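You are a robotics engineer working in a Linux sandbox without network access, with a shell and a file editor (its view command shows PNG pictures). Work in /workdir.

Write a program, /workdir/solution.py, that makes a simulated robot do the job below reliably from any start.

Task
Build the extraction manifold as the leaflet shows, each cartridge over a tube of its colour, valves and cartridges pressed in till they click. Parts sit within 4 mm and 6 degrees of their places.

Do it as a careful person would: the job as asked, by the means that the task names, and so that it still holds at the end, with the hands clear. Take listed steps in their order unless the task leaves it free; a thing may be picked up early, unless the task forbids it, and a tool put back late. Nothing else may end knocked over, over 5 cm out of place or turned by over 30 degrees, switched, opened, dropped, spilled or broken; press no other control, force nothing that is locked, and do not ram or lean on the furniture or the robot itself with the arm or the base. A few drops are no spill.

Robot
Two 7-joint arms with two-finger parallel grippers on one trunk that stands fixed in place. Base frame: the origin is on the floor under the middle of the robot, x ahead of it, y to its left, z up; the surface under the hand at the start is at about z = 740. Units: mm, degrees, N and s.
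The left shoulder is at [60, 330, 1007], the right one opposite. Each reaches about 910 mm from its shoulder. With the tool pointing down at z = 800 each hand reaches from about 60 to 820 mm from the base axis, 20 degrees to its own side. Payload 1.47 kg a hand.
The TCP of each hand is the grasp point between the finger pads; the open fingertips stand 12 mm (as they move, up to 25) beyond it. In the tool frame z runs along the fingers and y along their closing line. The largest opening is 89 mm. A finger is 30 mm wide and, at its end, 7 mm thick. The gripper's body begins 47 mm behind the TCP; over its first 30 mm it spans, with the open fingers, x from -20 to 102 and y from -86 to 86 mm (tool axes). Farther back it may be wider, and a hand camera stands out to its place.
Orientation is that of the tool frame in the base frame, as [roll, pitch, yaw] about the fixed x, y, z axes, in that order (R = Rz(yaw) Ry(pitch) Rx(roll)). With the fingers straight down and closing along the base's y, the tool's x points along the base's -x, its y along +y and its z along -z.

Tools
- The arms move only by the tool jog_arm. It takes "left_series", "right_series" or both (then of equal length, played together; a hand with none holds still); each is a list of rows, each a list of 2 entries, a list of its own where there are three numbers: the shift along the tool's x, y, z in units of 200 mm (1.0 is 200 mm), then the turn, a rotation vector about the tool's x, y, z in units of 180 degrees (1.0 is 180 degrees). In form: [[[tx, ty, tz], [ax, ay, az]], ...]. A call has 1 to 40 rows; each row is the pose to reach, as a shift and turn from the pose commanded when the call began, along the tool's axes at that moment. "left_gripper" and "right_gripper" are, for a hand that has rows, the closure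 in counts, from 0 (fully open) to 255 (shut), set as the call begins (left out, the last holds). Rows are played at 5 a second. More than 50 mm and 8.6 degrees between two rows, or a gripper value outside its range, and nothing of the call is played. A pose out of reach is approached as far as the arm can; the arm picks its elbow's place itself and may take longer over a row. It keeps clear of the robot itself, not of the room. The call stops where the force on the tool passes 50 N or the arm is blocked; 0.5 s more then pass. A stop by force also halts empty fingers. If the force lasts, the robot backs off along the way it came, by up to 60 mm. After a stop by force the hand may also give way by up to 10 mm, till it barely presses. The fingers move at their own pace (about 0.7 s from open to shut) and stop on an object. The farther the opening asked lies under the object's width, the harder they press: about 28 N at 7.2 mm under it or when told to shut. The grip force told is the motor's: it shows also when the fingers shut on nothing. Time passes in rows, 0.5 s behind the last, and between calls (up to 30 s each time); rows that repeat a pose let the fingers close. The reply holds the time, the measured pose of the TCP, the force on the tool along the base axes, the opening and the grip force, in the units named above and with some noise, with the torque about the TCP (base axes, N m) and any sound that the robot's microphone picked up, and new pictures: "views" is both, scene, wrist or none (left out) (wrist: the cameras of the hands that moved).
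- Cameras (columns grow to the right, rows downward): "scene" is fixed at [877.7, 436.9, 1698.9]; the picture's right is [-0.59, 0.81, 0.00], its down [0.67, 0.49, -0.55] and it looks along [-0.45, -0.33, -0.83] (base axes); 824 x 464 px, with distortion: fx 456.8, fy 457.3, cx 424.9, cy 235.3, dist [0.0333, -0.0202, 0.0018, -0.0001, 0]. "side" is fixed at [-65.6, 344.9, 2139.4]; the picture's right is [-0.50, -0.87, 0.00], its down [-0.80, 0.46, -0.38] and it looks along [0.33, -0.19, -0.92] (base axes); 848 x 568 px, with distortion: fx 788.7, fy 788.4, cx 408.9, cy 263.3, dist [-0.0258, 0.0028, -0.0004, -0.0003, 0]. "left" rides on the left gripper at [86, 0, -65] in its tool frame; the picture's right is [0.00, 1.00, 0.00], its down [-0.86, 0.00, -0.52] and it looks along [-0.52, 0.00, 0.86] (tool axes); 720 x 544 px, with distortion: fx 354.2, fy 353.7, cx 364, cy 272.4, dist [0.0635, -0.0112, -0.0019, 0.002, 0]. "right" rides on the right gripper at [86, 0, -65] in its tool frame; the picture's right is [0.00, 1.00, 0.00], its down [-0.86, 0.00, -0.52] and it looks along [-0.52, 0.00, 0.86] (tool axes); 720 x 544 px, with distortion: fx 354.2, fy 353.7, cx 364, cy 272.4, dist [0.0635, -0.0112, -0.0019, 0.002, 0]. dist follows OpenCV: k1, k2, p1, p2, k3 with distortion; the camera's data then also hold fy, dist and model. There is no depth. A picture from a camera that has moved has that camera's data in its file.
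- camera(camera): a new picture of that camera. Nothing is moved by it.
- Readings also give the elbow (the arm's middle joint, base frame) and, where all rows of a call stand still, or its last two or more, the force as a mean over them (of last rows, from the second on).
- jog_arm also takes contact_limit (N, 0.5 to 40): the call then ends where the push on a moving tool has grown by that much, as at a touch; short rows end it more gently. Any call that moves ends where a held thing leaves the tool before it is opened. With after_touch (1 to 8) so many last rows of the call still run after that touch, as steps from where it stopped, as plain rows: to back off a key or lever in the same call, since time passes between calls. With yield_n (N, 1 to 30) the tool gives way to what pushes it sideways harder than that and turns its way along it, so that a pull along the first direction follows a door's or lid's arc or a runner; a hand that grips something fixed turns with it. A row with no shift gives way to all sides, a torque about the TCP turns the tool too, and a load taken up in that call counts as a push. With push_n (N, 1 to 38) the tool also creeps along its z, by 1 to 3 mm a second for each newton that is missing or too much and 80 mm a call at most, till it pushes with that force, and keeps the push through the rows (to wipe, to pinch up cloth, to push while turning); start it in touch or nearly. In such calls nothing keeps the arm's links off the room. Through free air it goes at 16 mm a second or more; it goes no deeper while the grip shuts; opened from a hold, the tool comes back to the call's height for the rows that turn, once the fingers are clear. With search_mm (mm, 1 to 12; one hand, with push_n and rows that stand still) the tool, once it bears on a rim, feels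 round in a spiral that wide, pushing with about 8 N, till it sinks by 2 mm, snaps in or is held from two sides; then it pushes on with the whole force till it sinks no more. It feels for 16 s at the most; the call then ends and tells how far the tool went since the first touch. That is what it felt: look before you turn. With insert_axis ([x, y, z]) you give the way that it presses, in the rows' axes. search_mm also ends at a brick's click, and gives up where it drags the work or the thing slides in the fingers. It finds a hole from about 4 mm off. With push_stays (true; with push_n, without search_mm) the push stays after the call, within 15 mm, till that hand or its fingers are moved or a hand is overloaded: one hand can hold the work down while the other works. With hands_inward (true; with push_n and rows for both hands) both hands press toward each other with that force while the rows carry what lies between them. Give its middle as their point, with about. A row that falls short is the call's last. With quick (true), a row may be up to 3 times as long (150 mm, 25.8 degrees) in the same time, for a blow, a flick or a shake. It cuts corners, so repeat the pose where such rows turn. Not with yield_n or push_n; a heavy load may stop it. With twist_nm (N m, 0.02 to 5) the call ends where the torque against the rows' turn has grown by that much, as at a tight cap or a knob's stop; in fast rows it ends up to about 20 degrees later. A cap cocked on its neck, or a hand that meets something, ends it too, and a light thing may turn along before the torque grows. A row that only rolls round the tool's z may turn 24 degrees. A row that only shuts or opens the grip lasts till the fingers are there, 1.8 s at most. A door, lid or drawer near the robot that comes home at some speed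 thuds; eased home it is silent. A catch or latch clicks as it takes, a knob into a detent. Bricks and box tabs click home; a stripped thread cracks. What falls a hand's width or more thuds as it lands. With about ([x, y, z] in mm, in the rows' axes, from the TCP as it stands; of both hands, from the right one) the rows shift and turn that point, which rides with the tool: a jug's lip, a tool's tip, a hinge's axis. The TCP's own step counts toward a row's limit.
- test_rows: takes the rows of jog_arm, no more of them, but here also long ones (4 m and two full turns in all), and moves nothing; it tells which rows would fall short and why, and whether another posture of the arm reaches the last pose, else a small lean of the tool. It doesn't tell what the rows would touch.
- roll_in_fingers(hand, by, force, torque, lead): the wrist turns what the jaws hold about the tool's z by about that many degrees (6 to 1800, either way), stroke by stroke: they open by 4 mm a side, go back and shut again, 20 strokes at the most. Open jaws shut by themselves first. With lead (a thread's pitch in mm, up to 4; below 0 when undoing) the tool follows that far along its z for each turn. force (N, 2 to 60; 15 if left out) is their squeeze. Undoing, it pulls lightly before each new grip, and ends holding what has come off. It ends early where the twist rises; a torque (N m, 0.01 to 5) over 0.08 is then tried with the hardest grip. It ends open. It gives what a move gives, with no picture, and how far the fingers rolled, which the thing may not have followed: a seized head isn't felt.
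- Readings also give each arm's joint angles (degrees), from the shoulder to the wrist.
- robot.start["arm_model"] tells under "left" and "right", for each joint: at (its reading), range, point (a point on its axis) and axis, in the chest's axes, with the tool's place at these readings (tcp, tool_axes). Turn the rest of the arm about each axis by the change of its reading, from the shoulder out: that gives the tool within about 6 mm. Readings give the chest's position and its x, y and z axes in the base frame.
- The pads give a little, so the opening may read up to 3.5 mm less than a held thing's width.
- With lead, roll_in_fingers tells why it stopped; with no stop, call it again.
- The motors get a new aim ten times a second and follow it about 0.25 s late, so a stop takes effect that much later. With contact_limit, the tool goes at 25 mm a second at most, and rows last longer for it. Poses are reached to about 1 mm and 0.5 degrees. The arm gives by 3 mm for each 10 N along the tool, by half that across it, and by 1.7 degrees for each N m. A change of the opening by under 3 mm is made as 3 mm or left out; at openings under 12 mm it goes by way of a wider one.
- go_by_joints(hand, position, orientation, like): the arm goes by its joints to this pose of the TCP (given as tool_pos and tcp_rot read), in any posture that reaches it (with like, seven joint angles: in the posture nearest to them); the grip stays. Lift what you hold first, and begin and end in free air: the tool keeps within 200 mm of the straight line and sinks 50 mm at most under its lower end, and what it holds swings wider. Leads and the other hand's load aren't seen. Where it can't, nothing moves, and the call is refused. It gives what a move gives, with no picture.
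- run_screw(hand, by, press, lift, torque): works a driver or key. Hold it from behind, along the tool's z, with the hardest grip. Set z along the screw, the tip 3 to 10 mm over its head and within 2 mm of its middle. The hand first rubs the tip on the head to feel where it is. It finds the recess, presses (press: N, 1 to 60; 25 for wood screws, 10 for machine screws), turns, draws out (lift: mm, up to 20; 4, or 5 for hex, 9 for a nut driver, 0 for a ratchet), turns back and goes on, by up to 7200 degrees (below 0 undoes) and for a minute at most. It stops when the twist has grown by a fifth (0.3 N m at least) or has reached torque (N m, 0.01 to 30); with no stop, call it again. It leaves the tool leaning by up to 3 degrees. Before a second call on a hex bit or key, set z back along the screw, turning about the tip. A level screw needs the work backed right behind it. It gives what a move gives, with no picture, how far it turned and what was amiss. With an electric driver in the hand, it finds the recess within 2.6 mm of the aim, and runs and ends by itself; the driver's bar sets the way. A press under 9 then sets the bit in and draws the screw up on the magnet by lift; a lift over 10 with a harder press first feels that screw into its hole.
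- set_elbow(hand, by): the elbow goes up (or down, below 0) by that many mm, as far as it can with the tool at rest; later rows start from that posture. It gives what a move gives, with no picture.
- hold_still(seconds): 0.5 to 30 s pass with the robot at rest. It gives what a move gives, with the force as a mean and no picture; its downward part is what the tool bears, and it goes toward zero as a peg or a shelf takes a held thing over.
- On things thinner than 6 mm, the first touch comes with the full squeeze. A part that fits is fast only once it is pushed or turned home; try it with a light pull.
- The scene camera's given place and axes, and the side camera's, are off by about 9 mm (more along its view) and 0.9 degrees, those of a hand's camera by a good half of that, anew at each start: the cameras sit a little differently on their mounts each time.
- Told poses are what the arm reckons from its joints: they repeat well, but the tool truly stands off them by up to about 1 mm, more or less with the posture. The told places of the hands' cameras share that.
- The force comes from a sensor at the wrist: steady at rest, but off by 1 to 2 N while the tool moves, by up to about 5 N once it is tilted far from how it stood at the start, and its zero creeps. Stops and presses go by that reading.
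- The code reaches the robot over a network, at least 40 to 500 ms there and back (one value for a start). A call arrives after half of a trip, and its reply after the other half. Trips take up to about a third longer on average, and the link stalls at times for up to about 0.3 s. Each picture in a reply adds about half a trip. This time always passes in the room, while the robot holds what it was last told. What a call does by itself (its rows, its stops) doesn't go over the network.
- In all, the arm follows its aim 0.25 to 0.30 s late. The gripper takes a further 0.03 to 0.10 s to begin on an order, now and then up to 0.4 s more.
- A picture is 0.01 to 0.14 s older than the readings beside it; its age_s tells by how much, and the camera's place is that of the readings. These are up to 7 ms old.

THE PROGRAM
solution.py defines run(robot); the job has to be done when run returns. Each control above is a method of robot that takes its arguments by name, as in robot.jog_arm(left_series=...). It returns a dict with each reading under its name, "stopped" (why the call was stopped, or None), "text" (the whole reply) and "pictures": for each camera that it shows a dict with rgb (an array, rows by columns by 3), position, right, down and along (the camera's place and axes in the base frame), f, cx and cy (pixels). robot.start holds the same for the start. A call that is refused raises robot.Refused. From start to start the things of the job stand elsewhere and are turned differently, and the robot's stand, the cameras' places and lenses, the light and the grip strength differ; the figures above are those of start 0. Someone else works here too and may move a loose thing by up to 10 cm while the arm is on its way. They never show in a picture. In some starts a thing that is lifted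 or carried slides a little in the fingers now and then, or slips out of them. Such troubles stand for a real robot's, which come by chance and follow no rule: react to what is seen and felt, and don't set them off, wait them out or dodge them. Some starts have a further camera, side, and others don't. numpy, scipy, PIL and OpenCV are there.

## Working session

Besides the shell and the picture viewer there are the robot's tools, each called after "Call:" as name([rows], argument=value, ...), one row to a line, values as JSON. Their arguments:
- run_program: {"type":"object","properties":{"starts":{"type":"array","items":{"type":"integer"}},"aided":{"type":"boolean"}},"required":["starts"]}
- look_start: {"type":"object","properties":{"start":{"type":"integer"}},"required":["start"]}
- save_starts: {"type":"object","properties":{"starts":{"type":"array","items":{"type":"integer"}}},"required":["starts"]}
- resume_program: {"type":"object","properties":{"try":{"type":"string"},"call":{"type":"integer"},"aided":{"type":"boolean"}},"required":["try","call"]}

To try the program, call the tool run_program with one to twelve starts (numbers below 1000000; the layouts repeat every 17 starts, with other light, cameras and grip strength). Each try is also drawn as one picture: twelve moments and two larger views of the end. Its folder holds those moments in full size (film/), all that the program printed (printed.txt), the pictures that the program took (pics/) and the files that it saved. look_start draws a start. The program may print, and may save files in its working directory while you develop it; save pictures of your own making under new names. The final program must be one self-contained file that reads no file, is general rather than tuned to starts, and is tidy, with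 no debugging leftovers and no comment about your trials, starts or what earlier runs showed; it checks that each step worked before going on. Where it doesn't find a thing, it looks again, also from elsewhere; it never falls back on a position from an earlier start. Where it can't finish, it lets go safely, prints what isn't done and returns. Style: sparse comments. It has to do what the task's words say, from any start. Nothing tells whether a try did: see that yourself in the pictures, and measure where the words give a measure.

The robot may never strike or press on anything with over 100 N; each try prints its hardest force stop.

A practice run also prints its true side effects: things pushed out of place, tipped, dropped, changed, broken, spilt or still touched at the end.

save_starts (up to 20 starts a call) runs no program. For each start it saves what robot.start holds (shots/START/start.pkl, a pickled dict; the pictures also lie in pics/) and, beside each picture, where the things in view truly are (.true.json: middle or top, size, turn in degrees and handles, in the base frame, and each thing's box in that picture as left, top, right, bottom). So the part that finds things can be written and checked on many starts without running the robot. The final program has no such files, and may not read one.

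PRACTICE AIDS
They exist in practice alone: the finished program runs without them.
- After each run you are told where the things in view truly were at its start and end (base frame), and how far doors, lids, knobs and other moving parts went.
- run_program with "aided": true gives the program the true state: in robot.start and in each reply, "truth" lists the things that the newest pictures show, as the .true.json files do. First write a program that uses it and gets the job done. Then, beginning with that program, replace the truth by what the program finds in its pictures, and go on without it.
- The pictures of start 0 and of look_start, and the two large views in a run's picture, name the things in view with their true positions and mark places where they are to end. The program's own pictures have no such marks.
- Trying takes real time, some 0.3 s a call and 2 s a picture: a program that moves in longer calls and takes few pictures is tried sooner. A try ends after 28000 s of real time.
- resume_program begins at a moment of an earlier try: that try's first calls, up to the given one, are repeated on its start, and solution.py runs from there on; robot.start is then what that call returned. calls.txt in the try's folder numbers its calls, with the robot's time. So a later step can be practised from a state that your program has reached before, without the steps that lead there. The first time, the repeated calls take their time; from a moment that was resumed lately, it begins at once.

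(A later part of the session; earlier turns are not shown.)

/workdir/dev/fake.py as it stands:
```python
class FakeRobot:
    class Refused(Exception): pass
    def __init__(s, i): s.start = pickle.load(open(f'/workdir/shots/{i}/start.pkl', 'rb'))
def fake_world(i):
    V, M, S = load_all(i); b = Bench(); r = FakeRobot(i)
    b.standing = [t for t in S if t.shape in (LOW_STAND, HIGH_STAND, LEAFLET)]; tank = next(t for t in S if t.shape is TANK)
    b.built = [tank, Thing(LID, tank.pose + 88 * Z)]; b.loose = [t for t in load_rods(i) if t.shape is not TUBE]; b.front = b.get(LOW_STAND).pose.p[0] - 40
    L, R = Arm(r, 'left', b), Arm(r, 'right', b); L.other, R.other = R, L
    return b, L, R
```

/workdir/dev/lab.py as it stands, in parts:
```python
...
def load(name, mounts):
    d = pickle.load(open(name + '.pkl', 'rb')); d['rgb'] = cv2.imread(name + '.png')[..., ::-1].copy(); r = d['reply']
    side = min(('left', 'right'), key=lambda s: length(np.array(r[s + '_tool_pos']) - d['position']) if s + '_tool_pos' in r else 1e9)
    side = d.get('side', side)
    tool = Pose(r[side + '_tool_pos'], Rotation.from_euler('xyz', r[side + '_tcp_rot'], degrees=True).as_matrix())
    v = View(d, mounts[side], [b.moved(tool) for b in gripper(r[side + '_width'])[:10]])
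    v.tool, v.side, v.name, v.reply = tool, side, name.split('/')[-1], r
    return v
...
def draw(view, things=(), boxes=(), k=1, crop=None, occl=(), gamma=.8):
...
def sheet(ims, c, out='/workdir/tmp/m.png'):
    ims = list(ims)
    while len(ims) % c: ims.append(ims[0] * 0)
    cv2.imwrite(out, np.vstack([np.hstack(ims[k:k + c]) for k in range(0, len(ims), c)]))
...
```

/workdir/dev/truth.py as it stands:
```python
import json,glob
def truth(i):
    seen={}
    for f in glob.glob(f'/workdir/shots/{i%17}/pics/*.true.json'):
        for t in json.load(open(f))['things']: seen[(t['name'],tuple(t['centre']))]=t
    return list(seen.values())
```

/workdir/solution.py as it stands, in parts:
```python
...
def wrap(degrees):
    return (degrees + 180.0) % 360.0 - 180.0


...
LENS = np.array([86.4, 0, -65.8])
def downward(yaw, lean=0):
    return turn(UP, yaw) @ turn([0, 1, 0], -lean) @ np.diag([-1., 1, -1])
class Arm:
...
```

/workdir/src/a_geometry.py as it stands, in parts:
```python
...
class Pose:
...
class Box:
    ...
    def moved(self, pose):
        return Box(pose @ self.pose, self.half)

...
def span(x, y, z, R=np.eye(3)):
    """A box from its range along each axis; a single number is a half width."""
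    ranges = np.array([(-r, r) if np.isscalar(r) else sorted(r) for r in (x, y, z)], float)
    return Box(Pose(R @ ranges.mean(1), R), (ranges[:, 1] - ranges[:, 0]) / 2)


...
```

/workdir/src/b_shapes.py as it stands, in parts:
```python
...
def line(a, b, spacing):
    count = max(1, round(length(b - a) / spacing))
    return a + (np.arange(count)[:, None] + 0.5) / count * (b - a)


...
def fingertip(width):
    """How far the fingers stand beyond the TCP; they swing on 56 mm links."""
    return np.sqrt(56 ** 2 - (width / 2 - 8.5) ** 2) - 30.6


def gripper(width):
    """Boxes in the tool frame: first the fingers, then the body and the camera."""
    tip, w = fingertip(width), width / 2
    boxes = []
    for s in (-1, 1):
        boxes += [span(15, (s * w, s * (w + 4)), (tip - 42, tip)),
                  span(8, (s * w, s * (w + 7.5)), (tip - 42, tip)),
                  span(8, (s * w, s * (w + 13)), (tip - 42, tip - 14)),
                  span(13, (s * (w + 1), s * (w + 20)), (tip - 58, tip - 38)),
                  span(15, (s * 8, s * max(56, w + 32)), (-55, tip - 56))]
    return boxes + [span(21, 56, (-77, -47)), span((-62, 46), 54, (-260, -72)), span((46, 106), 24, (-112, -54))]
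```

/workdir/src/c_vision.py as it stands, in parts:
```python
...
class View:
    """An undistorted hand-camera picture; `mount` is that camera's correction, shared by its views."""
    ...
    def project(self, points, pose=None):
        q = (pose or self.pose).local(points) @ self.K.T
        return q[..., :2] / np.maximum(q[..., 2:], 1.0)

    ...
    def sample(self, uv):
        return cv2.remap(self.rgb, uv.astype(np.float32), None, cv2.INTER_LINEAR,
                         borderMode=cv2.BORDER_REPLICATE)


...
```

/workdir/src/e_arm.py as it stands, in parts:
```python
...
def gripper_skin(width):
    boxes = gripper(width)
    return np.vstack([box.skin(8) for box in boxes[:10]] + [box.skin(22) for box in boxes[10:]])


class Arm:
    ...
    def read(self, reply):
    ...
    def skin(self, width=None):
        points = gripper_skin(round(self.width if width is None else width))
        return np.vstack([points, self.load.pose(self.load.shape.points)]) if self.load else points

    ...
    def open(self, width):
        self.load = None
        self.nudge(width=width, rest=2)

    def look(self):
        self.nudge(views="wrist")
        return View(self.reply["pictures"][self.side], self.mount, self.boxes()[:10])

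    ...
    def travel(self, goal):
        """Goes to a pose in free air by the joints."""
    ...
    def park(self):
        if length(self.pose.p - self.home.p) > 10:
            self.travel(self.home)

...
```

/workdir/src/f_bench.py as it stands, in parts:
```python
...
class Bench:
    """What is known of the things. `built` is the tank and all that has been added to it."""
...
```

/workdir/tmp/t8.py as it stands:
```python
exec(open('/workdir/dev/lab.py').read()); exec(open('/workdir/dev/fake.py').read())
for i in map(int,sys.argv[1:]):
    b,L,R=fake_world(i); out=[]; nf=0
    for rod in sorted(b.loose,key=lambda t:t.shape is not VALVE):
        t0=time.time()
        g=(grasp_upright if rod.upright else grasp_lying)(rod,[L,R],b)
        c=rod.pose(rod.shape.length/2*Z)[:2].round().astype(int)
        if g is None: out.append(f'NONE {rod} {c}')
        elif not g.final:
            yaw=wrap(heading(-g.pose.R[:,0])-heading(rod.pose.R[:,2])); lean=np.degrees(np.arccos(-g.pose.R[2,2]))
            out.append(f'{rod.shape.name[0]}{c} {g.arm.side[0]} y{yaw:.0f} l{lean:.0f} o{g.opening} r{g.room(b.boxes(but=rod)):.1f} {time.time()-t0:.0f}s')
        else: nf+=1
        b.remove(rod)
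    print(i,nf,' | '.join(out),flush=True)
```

View /workdir/tmp/m.png

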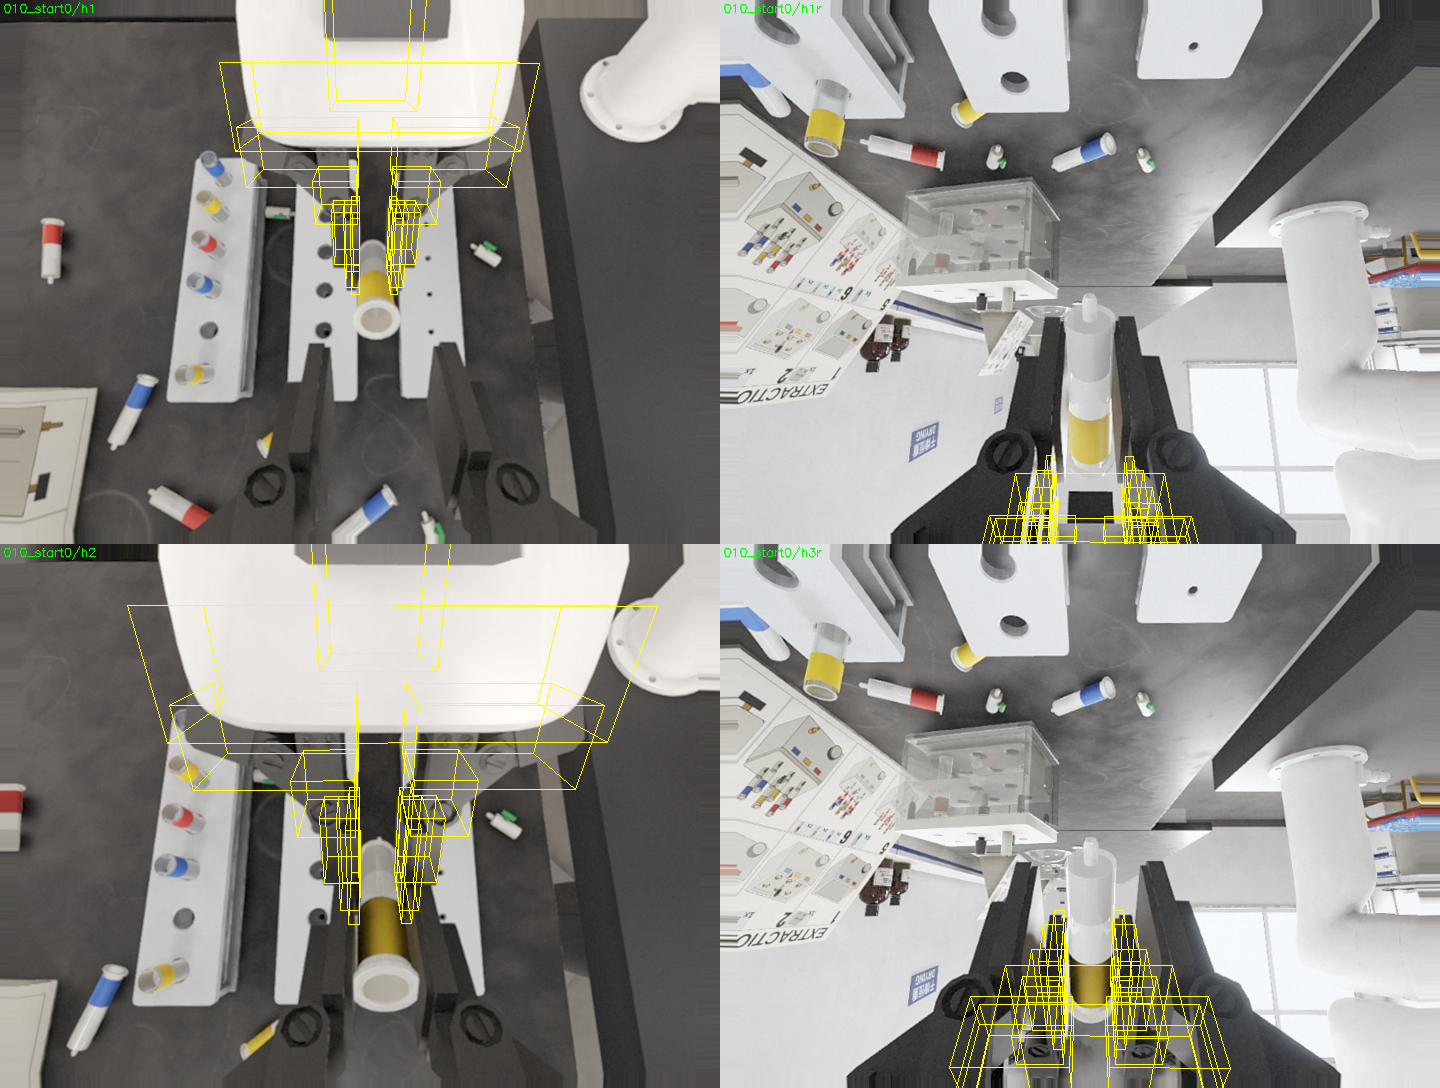

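```bash
cd /workdir && cat > build.py <<'EOF'
import glob, sys
src = '\n\n'.join(open(f).read() for f in sorted(glob.glob('/workdir/src/*.py')))
if len(sys.argv) > 1:
    args = sys.argv[2:]
    replay = [a for a in args if ':' in a]
    for a in args:
        if a.endswith('.py'): src += '\n\n' + open(a).read()
    src += '\n\nREPLAY = %r\n' % (replay[0] if replay else None) + open('/workdir/dev/wrap.py').read()
open('/workdir/solution.py', 'w').write(src)
EOF
cat > dev/wrap.py <<'EOF'
import pickle, time as _time, traceback, sys as _sys, os as _os
np.set_printoptions(precision=1, suppress=True, linewidth=220)
LOG = open('log.txt', 'w', buffering=1); CALLS = [0]; TRUTH = {}
def log(*a): print('  #', *a, file=LOG)
def pack(reply):
    r = dict(reply)
    r['pictures'] = {k: {**p, 'rgb': cv2.imencode('.png', p['rgb'][..., ::-1], [cv2.IMWRITE_PNG_COMPRESSION, 1])[1]} for k, p in (reply.get('pictures') or {}).items() if k in ('left', 'right', 'scene')}
    return r
def unpack(r):
    return {**r, 'pictures': {k: {**p, 'rgb': cv2.imdecode(p['rgb'], 1)[..., ::-1].copy()} for k, p in r['pictures'].items()}}
def records(path):
    out = []
    with open(path, 'rb') as f:
        while True:
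            try: out.append(pickle.load(f))
            except EOFError: return out
class EndOfTape(BaseException): pass
class Recorder:
    def __init__(s, robot, tape=None, out='rec.pkl'):
        s.robot, s.tape, s.out = robot, tape or [], open(out, 'wb')
        s.Refused = robot.Refused if robot else type('Refused', (Exception,), {})
        first = s.tape.pop(0) if s.tape else ('start', {}, pack(robot.start))
        pickle.dump(first, s.out); s.start = unpack(first[2])
    def __getattr__(s, name):
        def call(**kw):
            CALLS[0] += 1
            if s.tape:
                n, _, r = s.tape.pop(0)
                if n != name: log('TAPE MISMATCH', n, name); raise EndOfTape
            elif s.robot is None: raise EndOfTape
            else:
                try: r = pack(getattr(s.robot, name)(**kw))
                except s.Refused as e: r = str(e)
            pickle.dump((name, kw, r), s.out); s.out.flush()
            f = _sys._getframe(1); stack = []
            while f:
                if f.f_code.co_name not in ('nudge', 'run', 'attempt', '<module>', 'plain_run', 'logged', '<genexpr>', '<listcomp>') and 'self' in f.f_locals: stack.append(f.f_code.co_name)
                f = f.f_back
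            side = kw.get('hand') or ('left' if 'left_series' in kw else 'right')
            if isinstance(r, str):
                print(CALLS[0], '>'.join(stack[::-1]), 'REFUSED', r[:200], file=LOG); raise s.Refused(r)
            extra = [l[:70] for l in r['text'].split('\n') if not l.startswith(('left', 'right', 'chest', 'time', 'picture', 'truth')) and 'changed by as much' not in l and l.strip()]
            print(CALLS[0], '>'.join(stack[::-1][-4:]), side[0], np.array(r[side + '_tool_pos']), 'F', np.array(r[side + '_ft_force']), 'w', r[side + '_width'],
                  'PIC' if r['pictures'] else '', 'touch' if 'changed by as much' in r['text'] else '', *extra, file=LOG)
            if r.get('truth'): TRUTH['now'] = r['truth']
            return unpack(r)
        return call
_print = print
def print(*a, **k):
    _print(*a, **k)
    if 'file' not in k: _print('>>>', *a, file=LOG)
if _os.path.exists('/workdir/dev/hooks.py'): exec(open('/workdir/dev/hooks.py').read())
plain_run = run
def run(robot):
    tape = None
    if REPLAY:
        path, n = REPLAY.split(':'); tape = records(f'/workdir/runs/{path}/rec.pkl')[:int(n) + 1]
    t0 = _time.time()
    try: plain_run(Recorder(robot, tape))
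    except Exception: _print(traceback.format_exc()[-1500:]); traceback.print_exc(file=LOG)
    _print('calls', CALLS[0], 'real %.0f cpu %.0f' % (_time.time() - t0, _time.process_time()))
EOF
cat > tmp/p1.py <<'EOF'
def run(robot):
    b = Bench(); L, R = Arm(robot, 'left', b), Arm(robot, 'right', b); L.other, R.other = R, L
    L.park()
    for yaw in (180, 90):
        R.travel(Pose((420, -150, 960), downward(yaw)))
        for z in (1040, 1130):
            Rm = downward(-90, 90 - LENS_TILT)
            L.travel(Pose((420, 200, z) - Rm @ LENS.p, Rm)); L.look()
    L.park(); R.park()
EOF
python3 build.py dev tmp/p1.py
```

```text
(no output)
```

Call:
run_program(starts=[0], aided=true)

```text
start 0: the program ran to its end; ended at 33 s after 13 calls; force stops 0; side effects: none; picture: runs/015_start0/film.png
truly, at the start (base frame, mm): manifold tank middle [531.0, 285.0, 796.0], turned -168.0 degrees; collection rack middle [472.0, 479.0, 788.0], turned -167.0 degrees; manifold lid middle [319.0, 297.0, 770.0], turned 115.0 degrees; red collection tube middle [555.0, -110.0, 787.0], turned 90.0 degrees; yellow collection tube middle [555.0, 10.0, 787.0], turned 90.0 degrees; blue collection tube middle [555.0, -190.0, 787.0], turned 90.0 degrees; red collection tube middle [555.0, -30.0, 787.0], turned 90.0 degrees; yellow collection tube middle [555.0, -150.0, 787.0], turned 90.0 degrees; blue collection tube middle [555.0, -70.0, 787.0], turned 90.0 degrees; slip valve middle [502.0, -168.0, 748.0], turned -95.0 degrees; slip valve middle [340.0, 156.0, 748.0], turned 22.0 degrees; slip valve middle [389.0, -88.0, 748.0], turned 0.0 degrees; slip valve middle [266.0, -121.0, 748.0], turned 54.0 degrees; slip valve middle [492.0, 150.0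, 748.0], turned -24.0 degrees; slip valve middle [438.0, -270.0, 748.0], turned -109.0 degrees; red sorbent cartridge middle [581.0, 137.0, 749.0], turned -25.0 degrees
truly, at the end (base frame, mm): manifold tank middle [531.0, 285.0, 796.0], turned -168.0 degrees; collection rack middle [472.0, 479.0, 788.0], turned -167.0 degrees; manifold lid middle [319.0, 297.0, 770.0], turned 115.0 degrees; red collection tube middle [555.0, -110.0, 787.0], turned 90.0 degrees; yellow collection tube middle [555.0, 10.0, 787.0], turned 90.0 degrees; blue collection tube middle [555.0, -190.0, 787.0], turned 90.0 degrees; red collection tube middle [555.0, -30.0, 787.0], turned 90.0 degrees; yellow collection tube middle [555.0, -150.0, 787.0], turned 90.0 degrees; blue collection tube middle [555.0, -70.0, 787.0], turned 90.0 degrees; slip valve middle [502.0, -168.0, 748.0], turned -95.0 degrees; slip valve middle [340.0, 156.0, 748.0], turned 22.0 degrees; slip valve middle [389.0, -88.0, 748.0], turned 0.0 degrees; slip valve middle [266.0, -121.0, 748.0], turned 54.0 degrees; slip valve middle [492.0, 150.0, 748.0], turned -24.0 degrees; slip valve middle [438.0, -270.0, 748.0], turned -109.0 degrees; red sorbent cartridge middle [581.0, 137.0, 749.0], turned -25.0 degrees
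calls 13 real 25 cpu 1
```

```bash
cd /workdir && cat runs/015_start0/log.txt | cut -c1-200; cat >> dev/lab.py <<'EOF'
def records(run):
    out = []
    with open(glob.glob(f'/workdir/runs/{run}*/rec.pkl')[0], 'rb') as f:
        while True:
            try: out.append(pickle.load(f))
            except EOFError: return out
def tool_of(r, side): return Pose(r[side + '_tool_pos'], Rotation.from_euler('xyz', r[side + '_tcp_rot'], degrees=True).as_matrix())
def rec_view(rec, k, mounts=None):
    r = rec[k][2]; side, p = next((s, p) for s, p in r['pictures'].items() if s in ('left', 'right'))
    v = View({**p, 'rgb': cv2.imdecode(p['rgb'], 1)[..., ::-1].copy()}, mounts[side] if mounts else np.zeros(6), [b.moved(tool_of(r, side)) for b in gripper(r[side + '_width'])[:10]])
    v.name, v.side, v.reply, v.tool = str(k), side, r, tool_of(r, side); return v
EOF
cat > tmp/t10.py <<'EOF'
exec(open('/workdir/dev/lab.py').read())
M=pickle.load(open('/workdir/tmp/mounts.pkl','rb'))[0]; rec=records('015'); ims=[]
for k,(n,a,r) in enumerate(rec):
    if k and not isinstance(r,str) and r['pictures']:
        v=rec_view(rec,k,M); t=tool_of(r,'right')
        ims.append(draw(v,boxes=[b.moved(t) for b in gripper(r['right_width'])],gamma=.7)[::-1,::-1])
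sheet(ims,2)
EOF
python3 tmp/t10.py
```

```text
1 park>travel l [ 330.1  540.1 1090.2] F [ 0.4 -0.1  0. ] w 88.8  
2 travel r [ 420.  -149.8  959.9] F [0.1 0.1 0. ] w 88.8  
3 travel l [ 419.9   98.8 1079.9] F [-0.6  1.6 -3.3] w 88.8  
4 look l [ 419.9   98.9 1079.9] F [-0.4  1.6 -3.2] w 88.8 PIC 
5 travel l [ 419.8   99.3 1170.7] F [-0.7  1.6 -3. ] w 88.8  
6 look l [ 420.1   99.  1169.9] F [-0.8  1.4 -3.1] w 88.8 PIC 
7 travel r [ 420.2 -149.9  959.9] F [ 0.2  0.  -0.1] w 88.8  
8 travel l [ 420.2   98.7 1079.3] F [-0.4  1.9 -2.6] w 88.8  
9 look l [ 420.3   98.9 1079.8] F [-0.4  1.8 -2.5] w 88.8 PIC 
10 travel l [ 419.9   99.  1170.2] F [-0.4  1.6 -3.1] w 88.8  
11 look l [ 419.9   99.  1170.2] F [-0.5  1.4 -3.2] w 88.8 PIC 
12 park>travel l [ 330.2  540.3 1089.8] F [ 0.3  0.  -0.1] w 88.8  
13 park>travel r [ 329.9 -540.1 1089.8] F [ 0.1 -0.1 -0.1] w 88.8  
```

View /workdir/tmp/m.png

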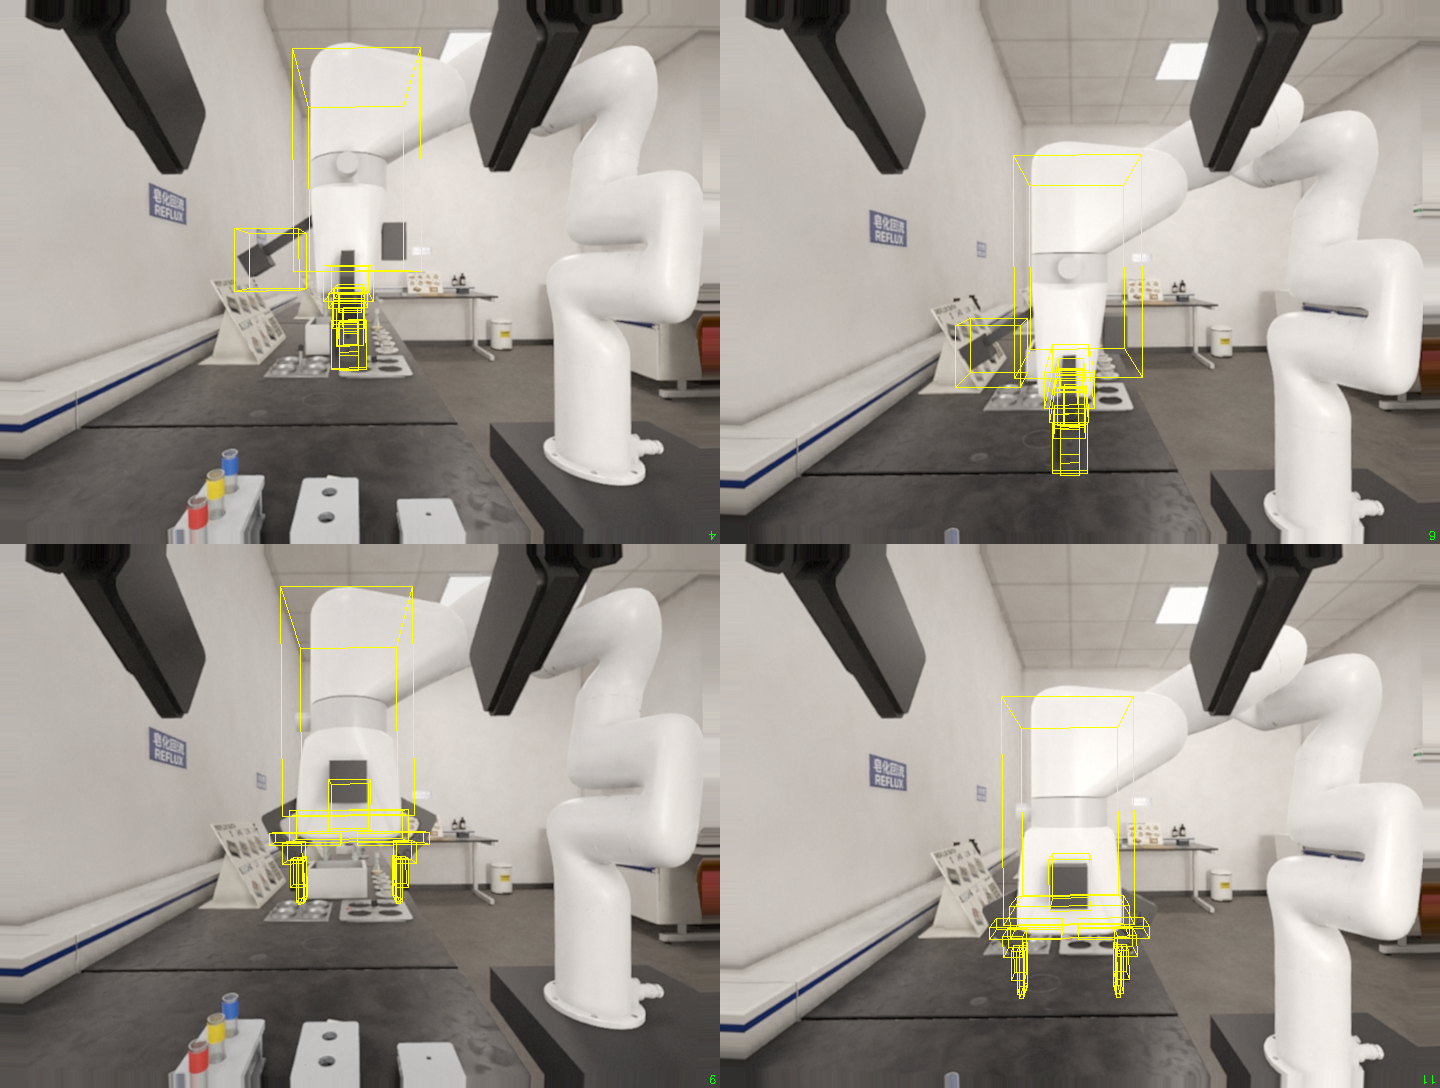

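```bash
cd /workdir && cat > tmp/t10.py <<'EOF'
exec(open('/workdir/dev/lab.py').read())
M=pickle.load(open('/workdir/tmp/mounts.pkl','rb'))[0]; rec=records('015'); ims=[]
for k,ax in ((4,0),(9,1)):
    v=rec_view(rec,k,M); t=tool_of(rec[k][2],'right'); s=1/3
    u,z=np.meshgrid(np.arange(-120,120,s),np.arange(-260,30,s)); P=np.zeros((*u.shape,3)); P[...,ax]=u; P[...,2]=z
    im=(255*(v.sample(v.project(t(P)))[...,::-1]/255.)**.8).astype(np.uint8).copy()
    for a in range(-120,121,20): cv2.line(im,(int((a+120)/s),0),(int((a+120)/s),9999),(0,160,255),1); cv2.putText(im,str(a),(int((a+120)/s)+1,10),0,.35,(0,0,255))
    for a in range(-260,31,20): cv2.line(im,(0,int((a+260)/s)),(9999,int((a+260)/s)),(0,160,255),1); cv2.putText(im,str(a),(0,int((a+260)/s)-2),0,.35,(0,0,255))
    ims.append(im)
sheet(ims,2)
EOF
python3 tmp/t10.py
```

```text
(no output)
```

View /workdir/tmp/m.png

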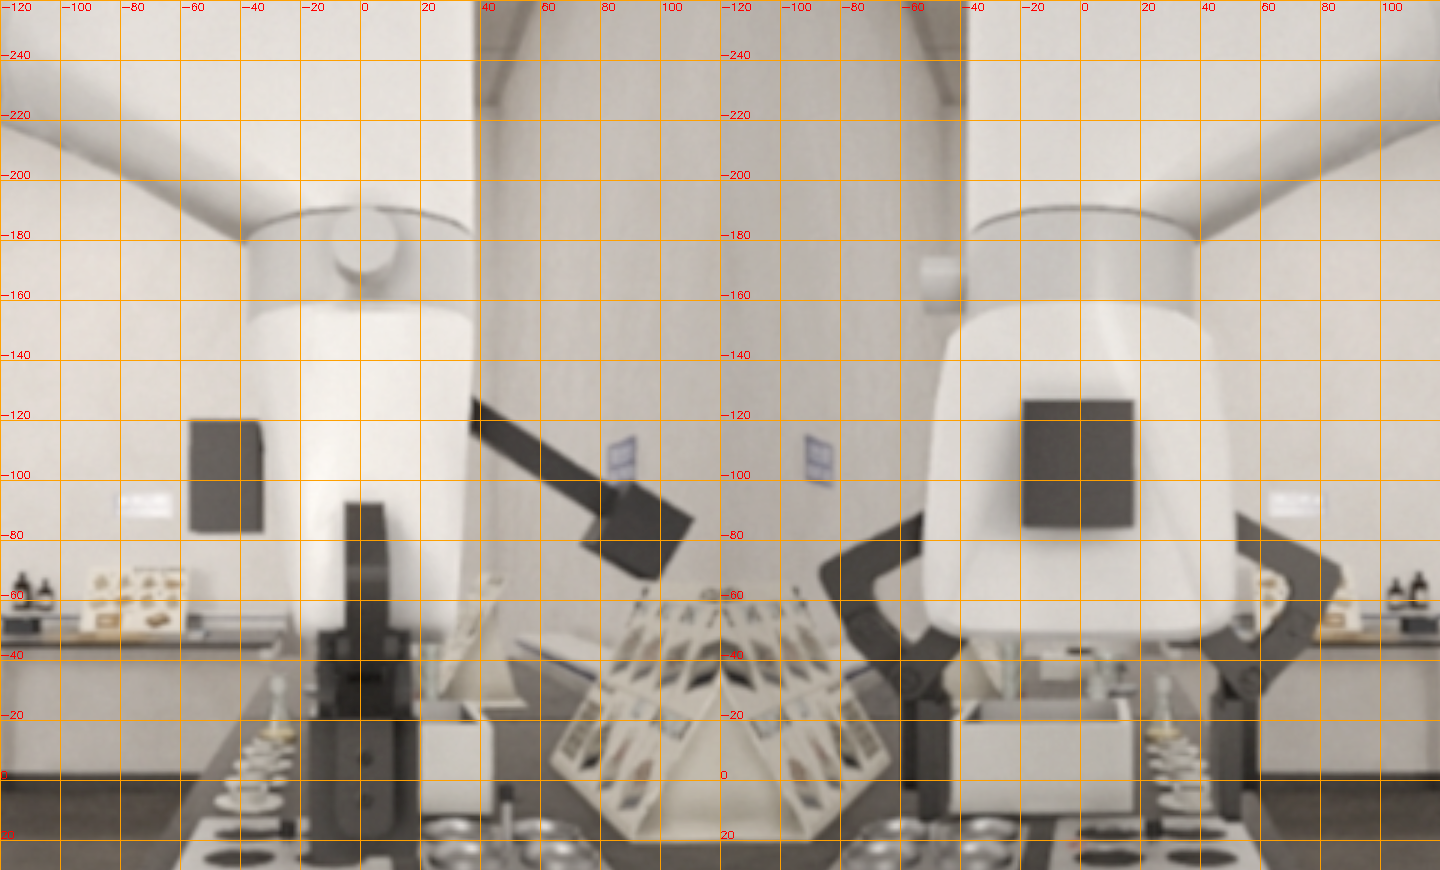

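```bash
cd /workdir && python3 - <<'EOF'
s=open('src/b_shapes.py').read()
a=s.index('def gripper(width)')
s=s[:a]+'''def gripper(width):
    """Boxes in the tool frame: first the fingers, then their links, the body and the camera."""
    tip, w = fingertip(width), width / 2
    boxes = []
    for s in (-1, 1):
        boxes += [span(15, (s * w, s * (w + 4)), (tip - 42, tip)),
                  span(8, (s * w, s * (w + 7.5)), (tip - 42, tip)),
                  span(8, (s * w, s * (w + 13)), (tip - 42, tip - 14)),
                  span(13, (s * (w + 1), s * (w + 20)), (tip - 58, tip - 38)),
                  span(15, (s * 8, s * max(56, w + 32)), (-55, tip - 56))]
    return boxes + [span(7, 50 + 0.83 * w, (-88, -50)), span((-24, 31), 51, (-80, -47)),
                    span((-34, 36), 51, (-150, -80)), span(40, 54, (-195, -150)), span(65, 65, (-260, -195)),
                    span((-56, -30), 18, (-118, -81)), span((36, 72), 6, (-128, -95)), span((70, 109), 15, (-100, -64))]
'''
open('src/b_shapes.py','w').write(s)
s=open('src/e_arm.py').read()
s=s.replace("box.skin(22) for","box.skin(18) for")
open('src/e_arm.py','w').write(s)
EOF
(python3 tmp/t8.py 0 1 2 3 4 5 6 7 8 > tmp/o1.txt &  python3 tmp/t8.py 9 10 11 12 13 14 15 16 > tmp/o2.txt; wait); cat tmp/o1.txt tmp/o2.txt | tr '|' '\n' | grep -E "NONE|r-|r[012]\.|^[0-9]" | cut -c1-60 | tr '\n' '|'
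```

```text
0 7 v[391 -88] r y90 l0 o45 r6.4 0s |1 5 v[658 235] l y-180 l0 o26 r10.0 0s |2 11 c[386 -26] r y106 l0 o85 r3.8 1s|3 8 v[ 415 -271] r y0 l0 o28 r10.0 0s |4 6 v[ 431 -208] r y0 l0 o26 r10.0 0s |5 4 v[ 480 -101] r y82 l0 o45 r4.0 0s |6 5 v[ 356 -140] r y0 l0 o28 r10.0 0s |7 5 v[483  22] l y-32 l0 o35 r3.3 5s |8 5 v[ 394 -158] r y90 l0 o45 r3.4 0s |9 7 v[578 177] l y0 l0 o29 r10.0 0s |10 7 v[673 -24] r y98 l0 o45 r6.8 0s |11 8 v[383   4] r y-8 l15 o23 r0.4 4s |12 6 v[ 473 -326] r y0 l0 o28 r3.6 0s |13 6 v[ 269 -251] l y0 l0 o28 r10.0 0s | c[ 492 -138] r y98 l0 o85 r2.3 1s|14 6 v[ 485 -158] r y-16 l0 o32 r3.0 0s |15 7 v[433 -44] r y-66 l15 o45 r1.2 6s |16 6 v[408  16] l y8 l15 o30 r7.0 0s | c[ 560 -188] r y98 l0 o85 r1.8 2s |
```

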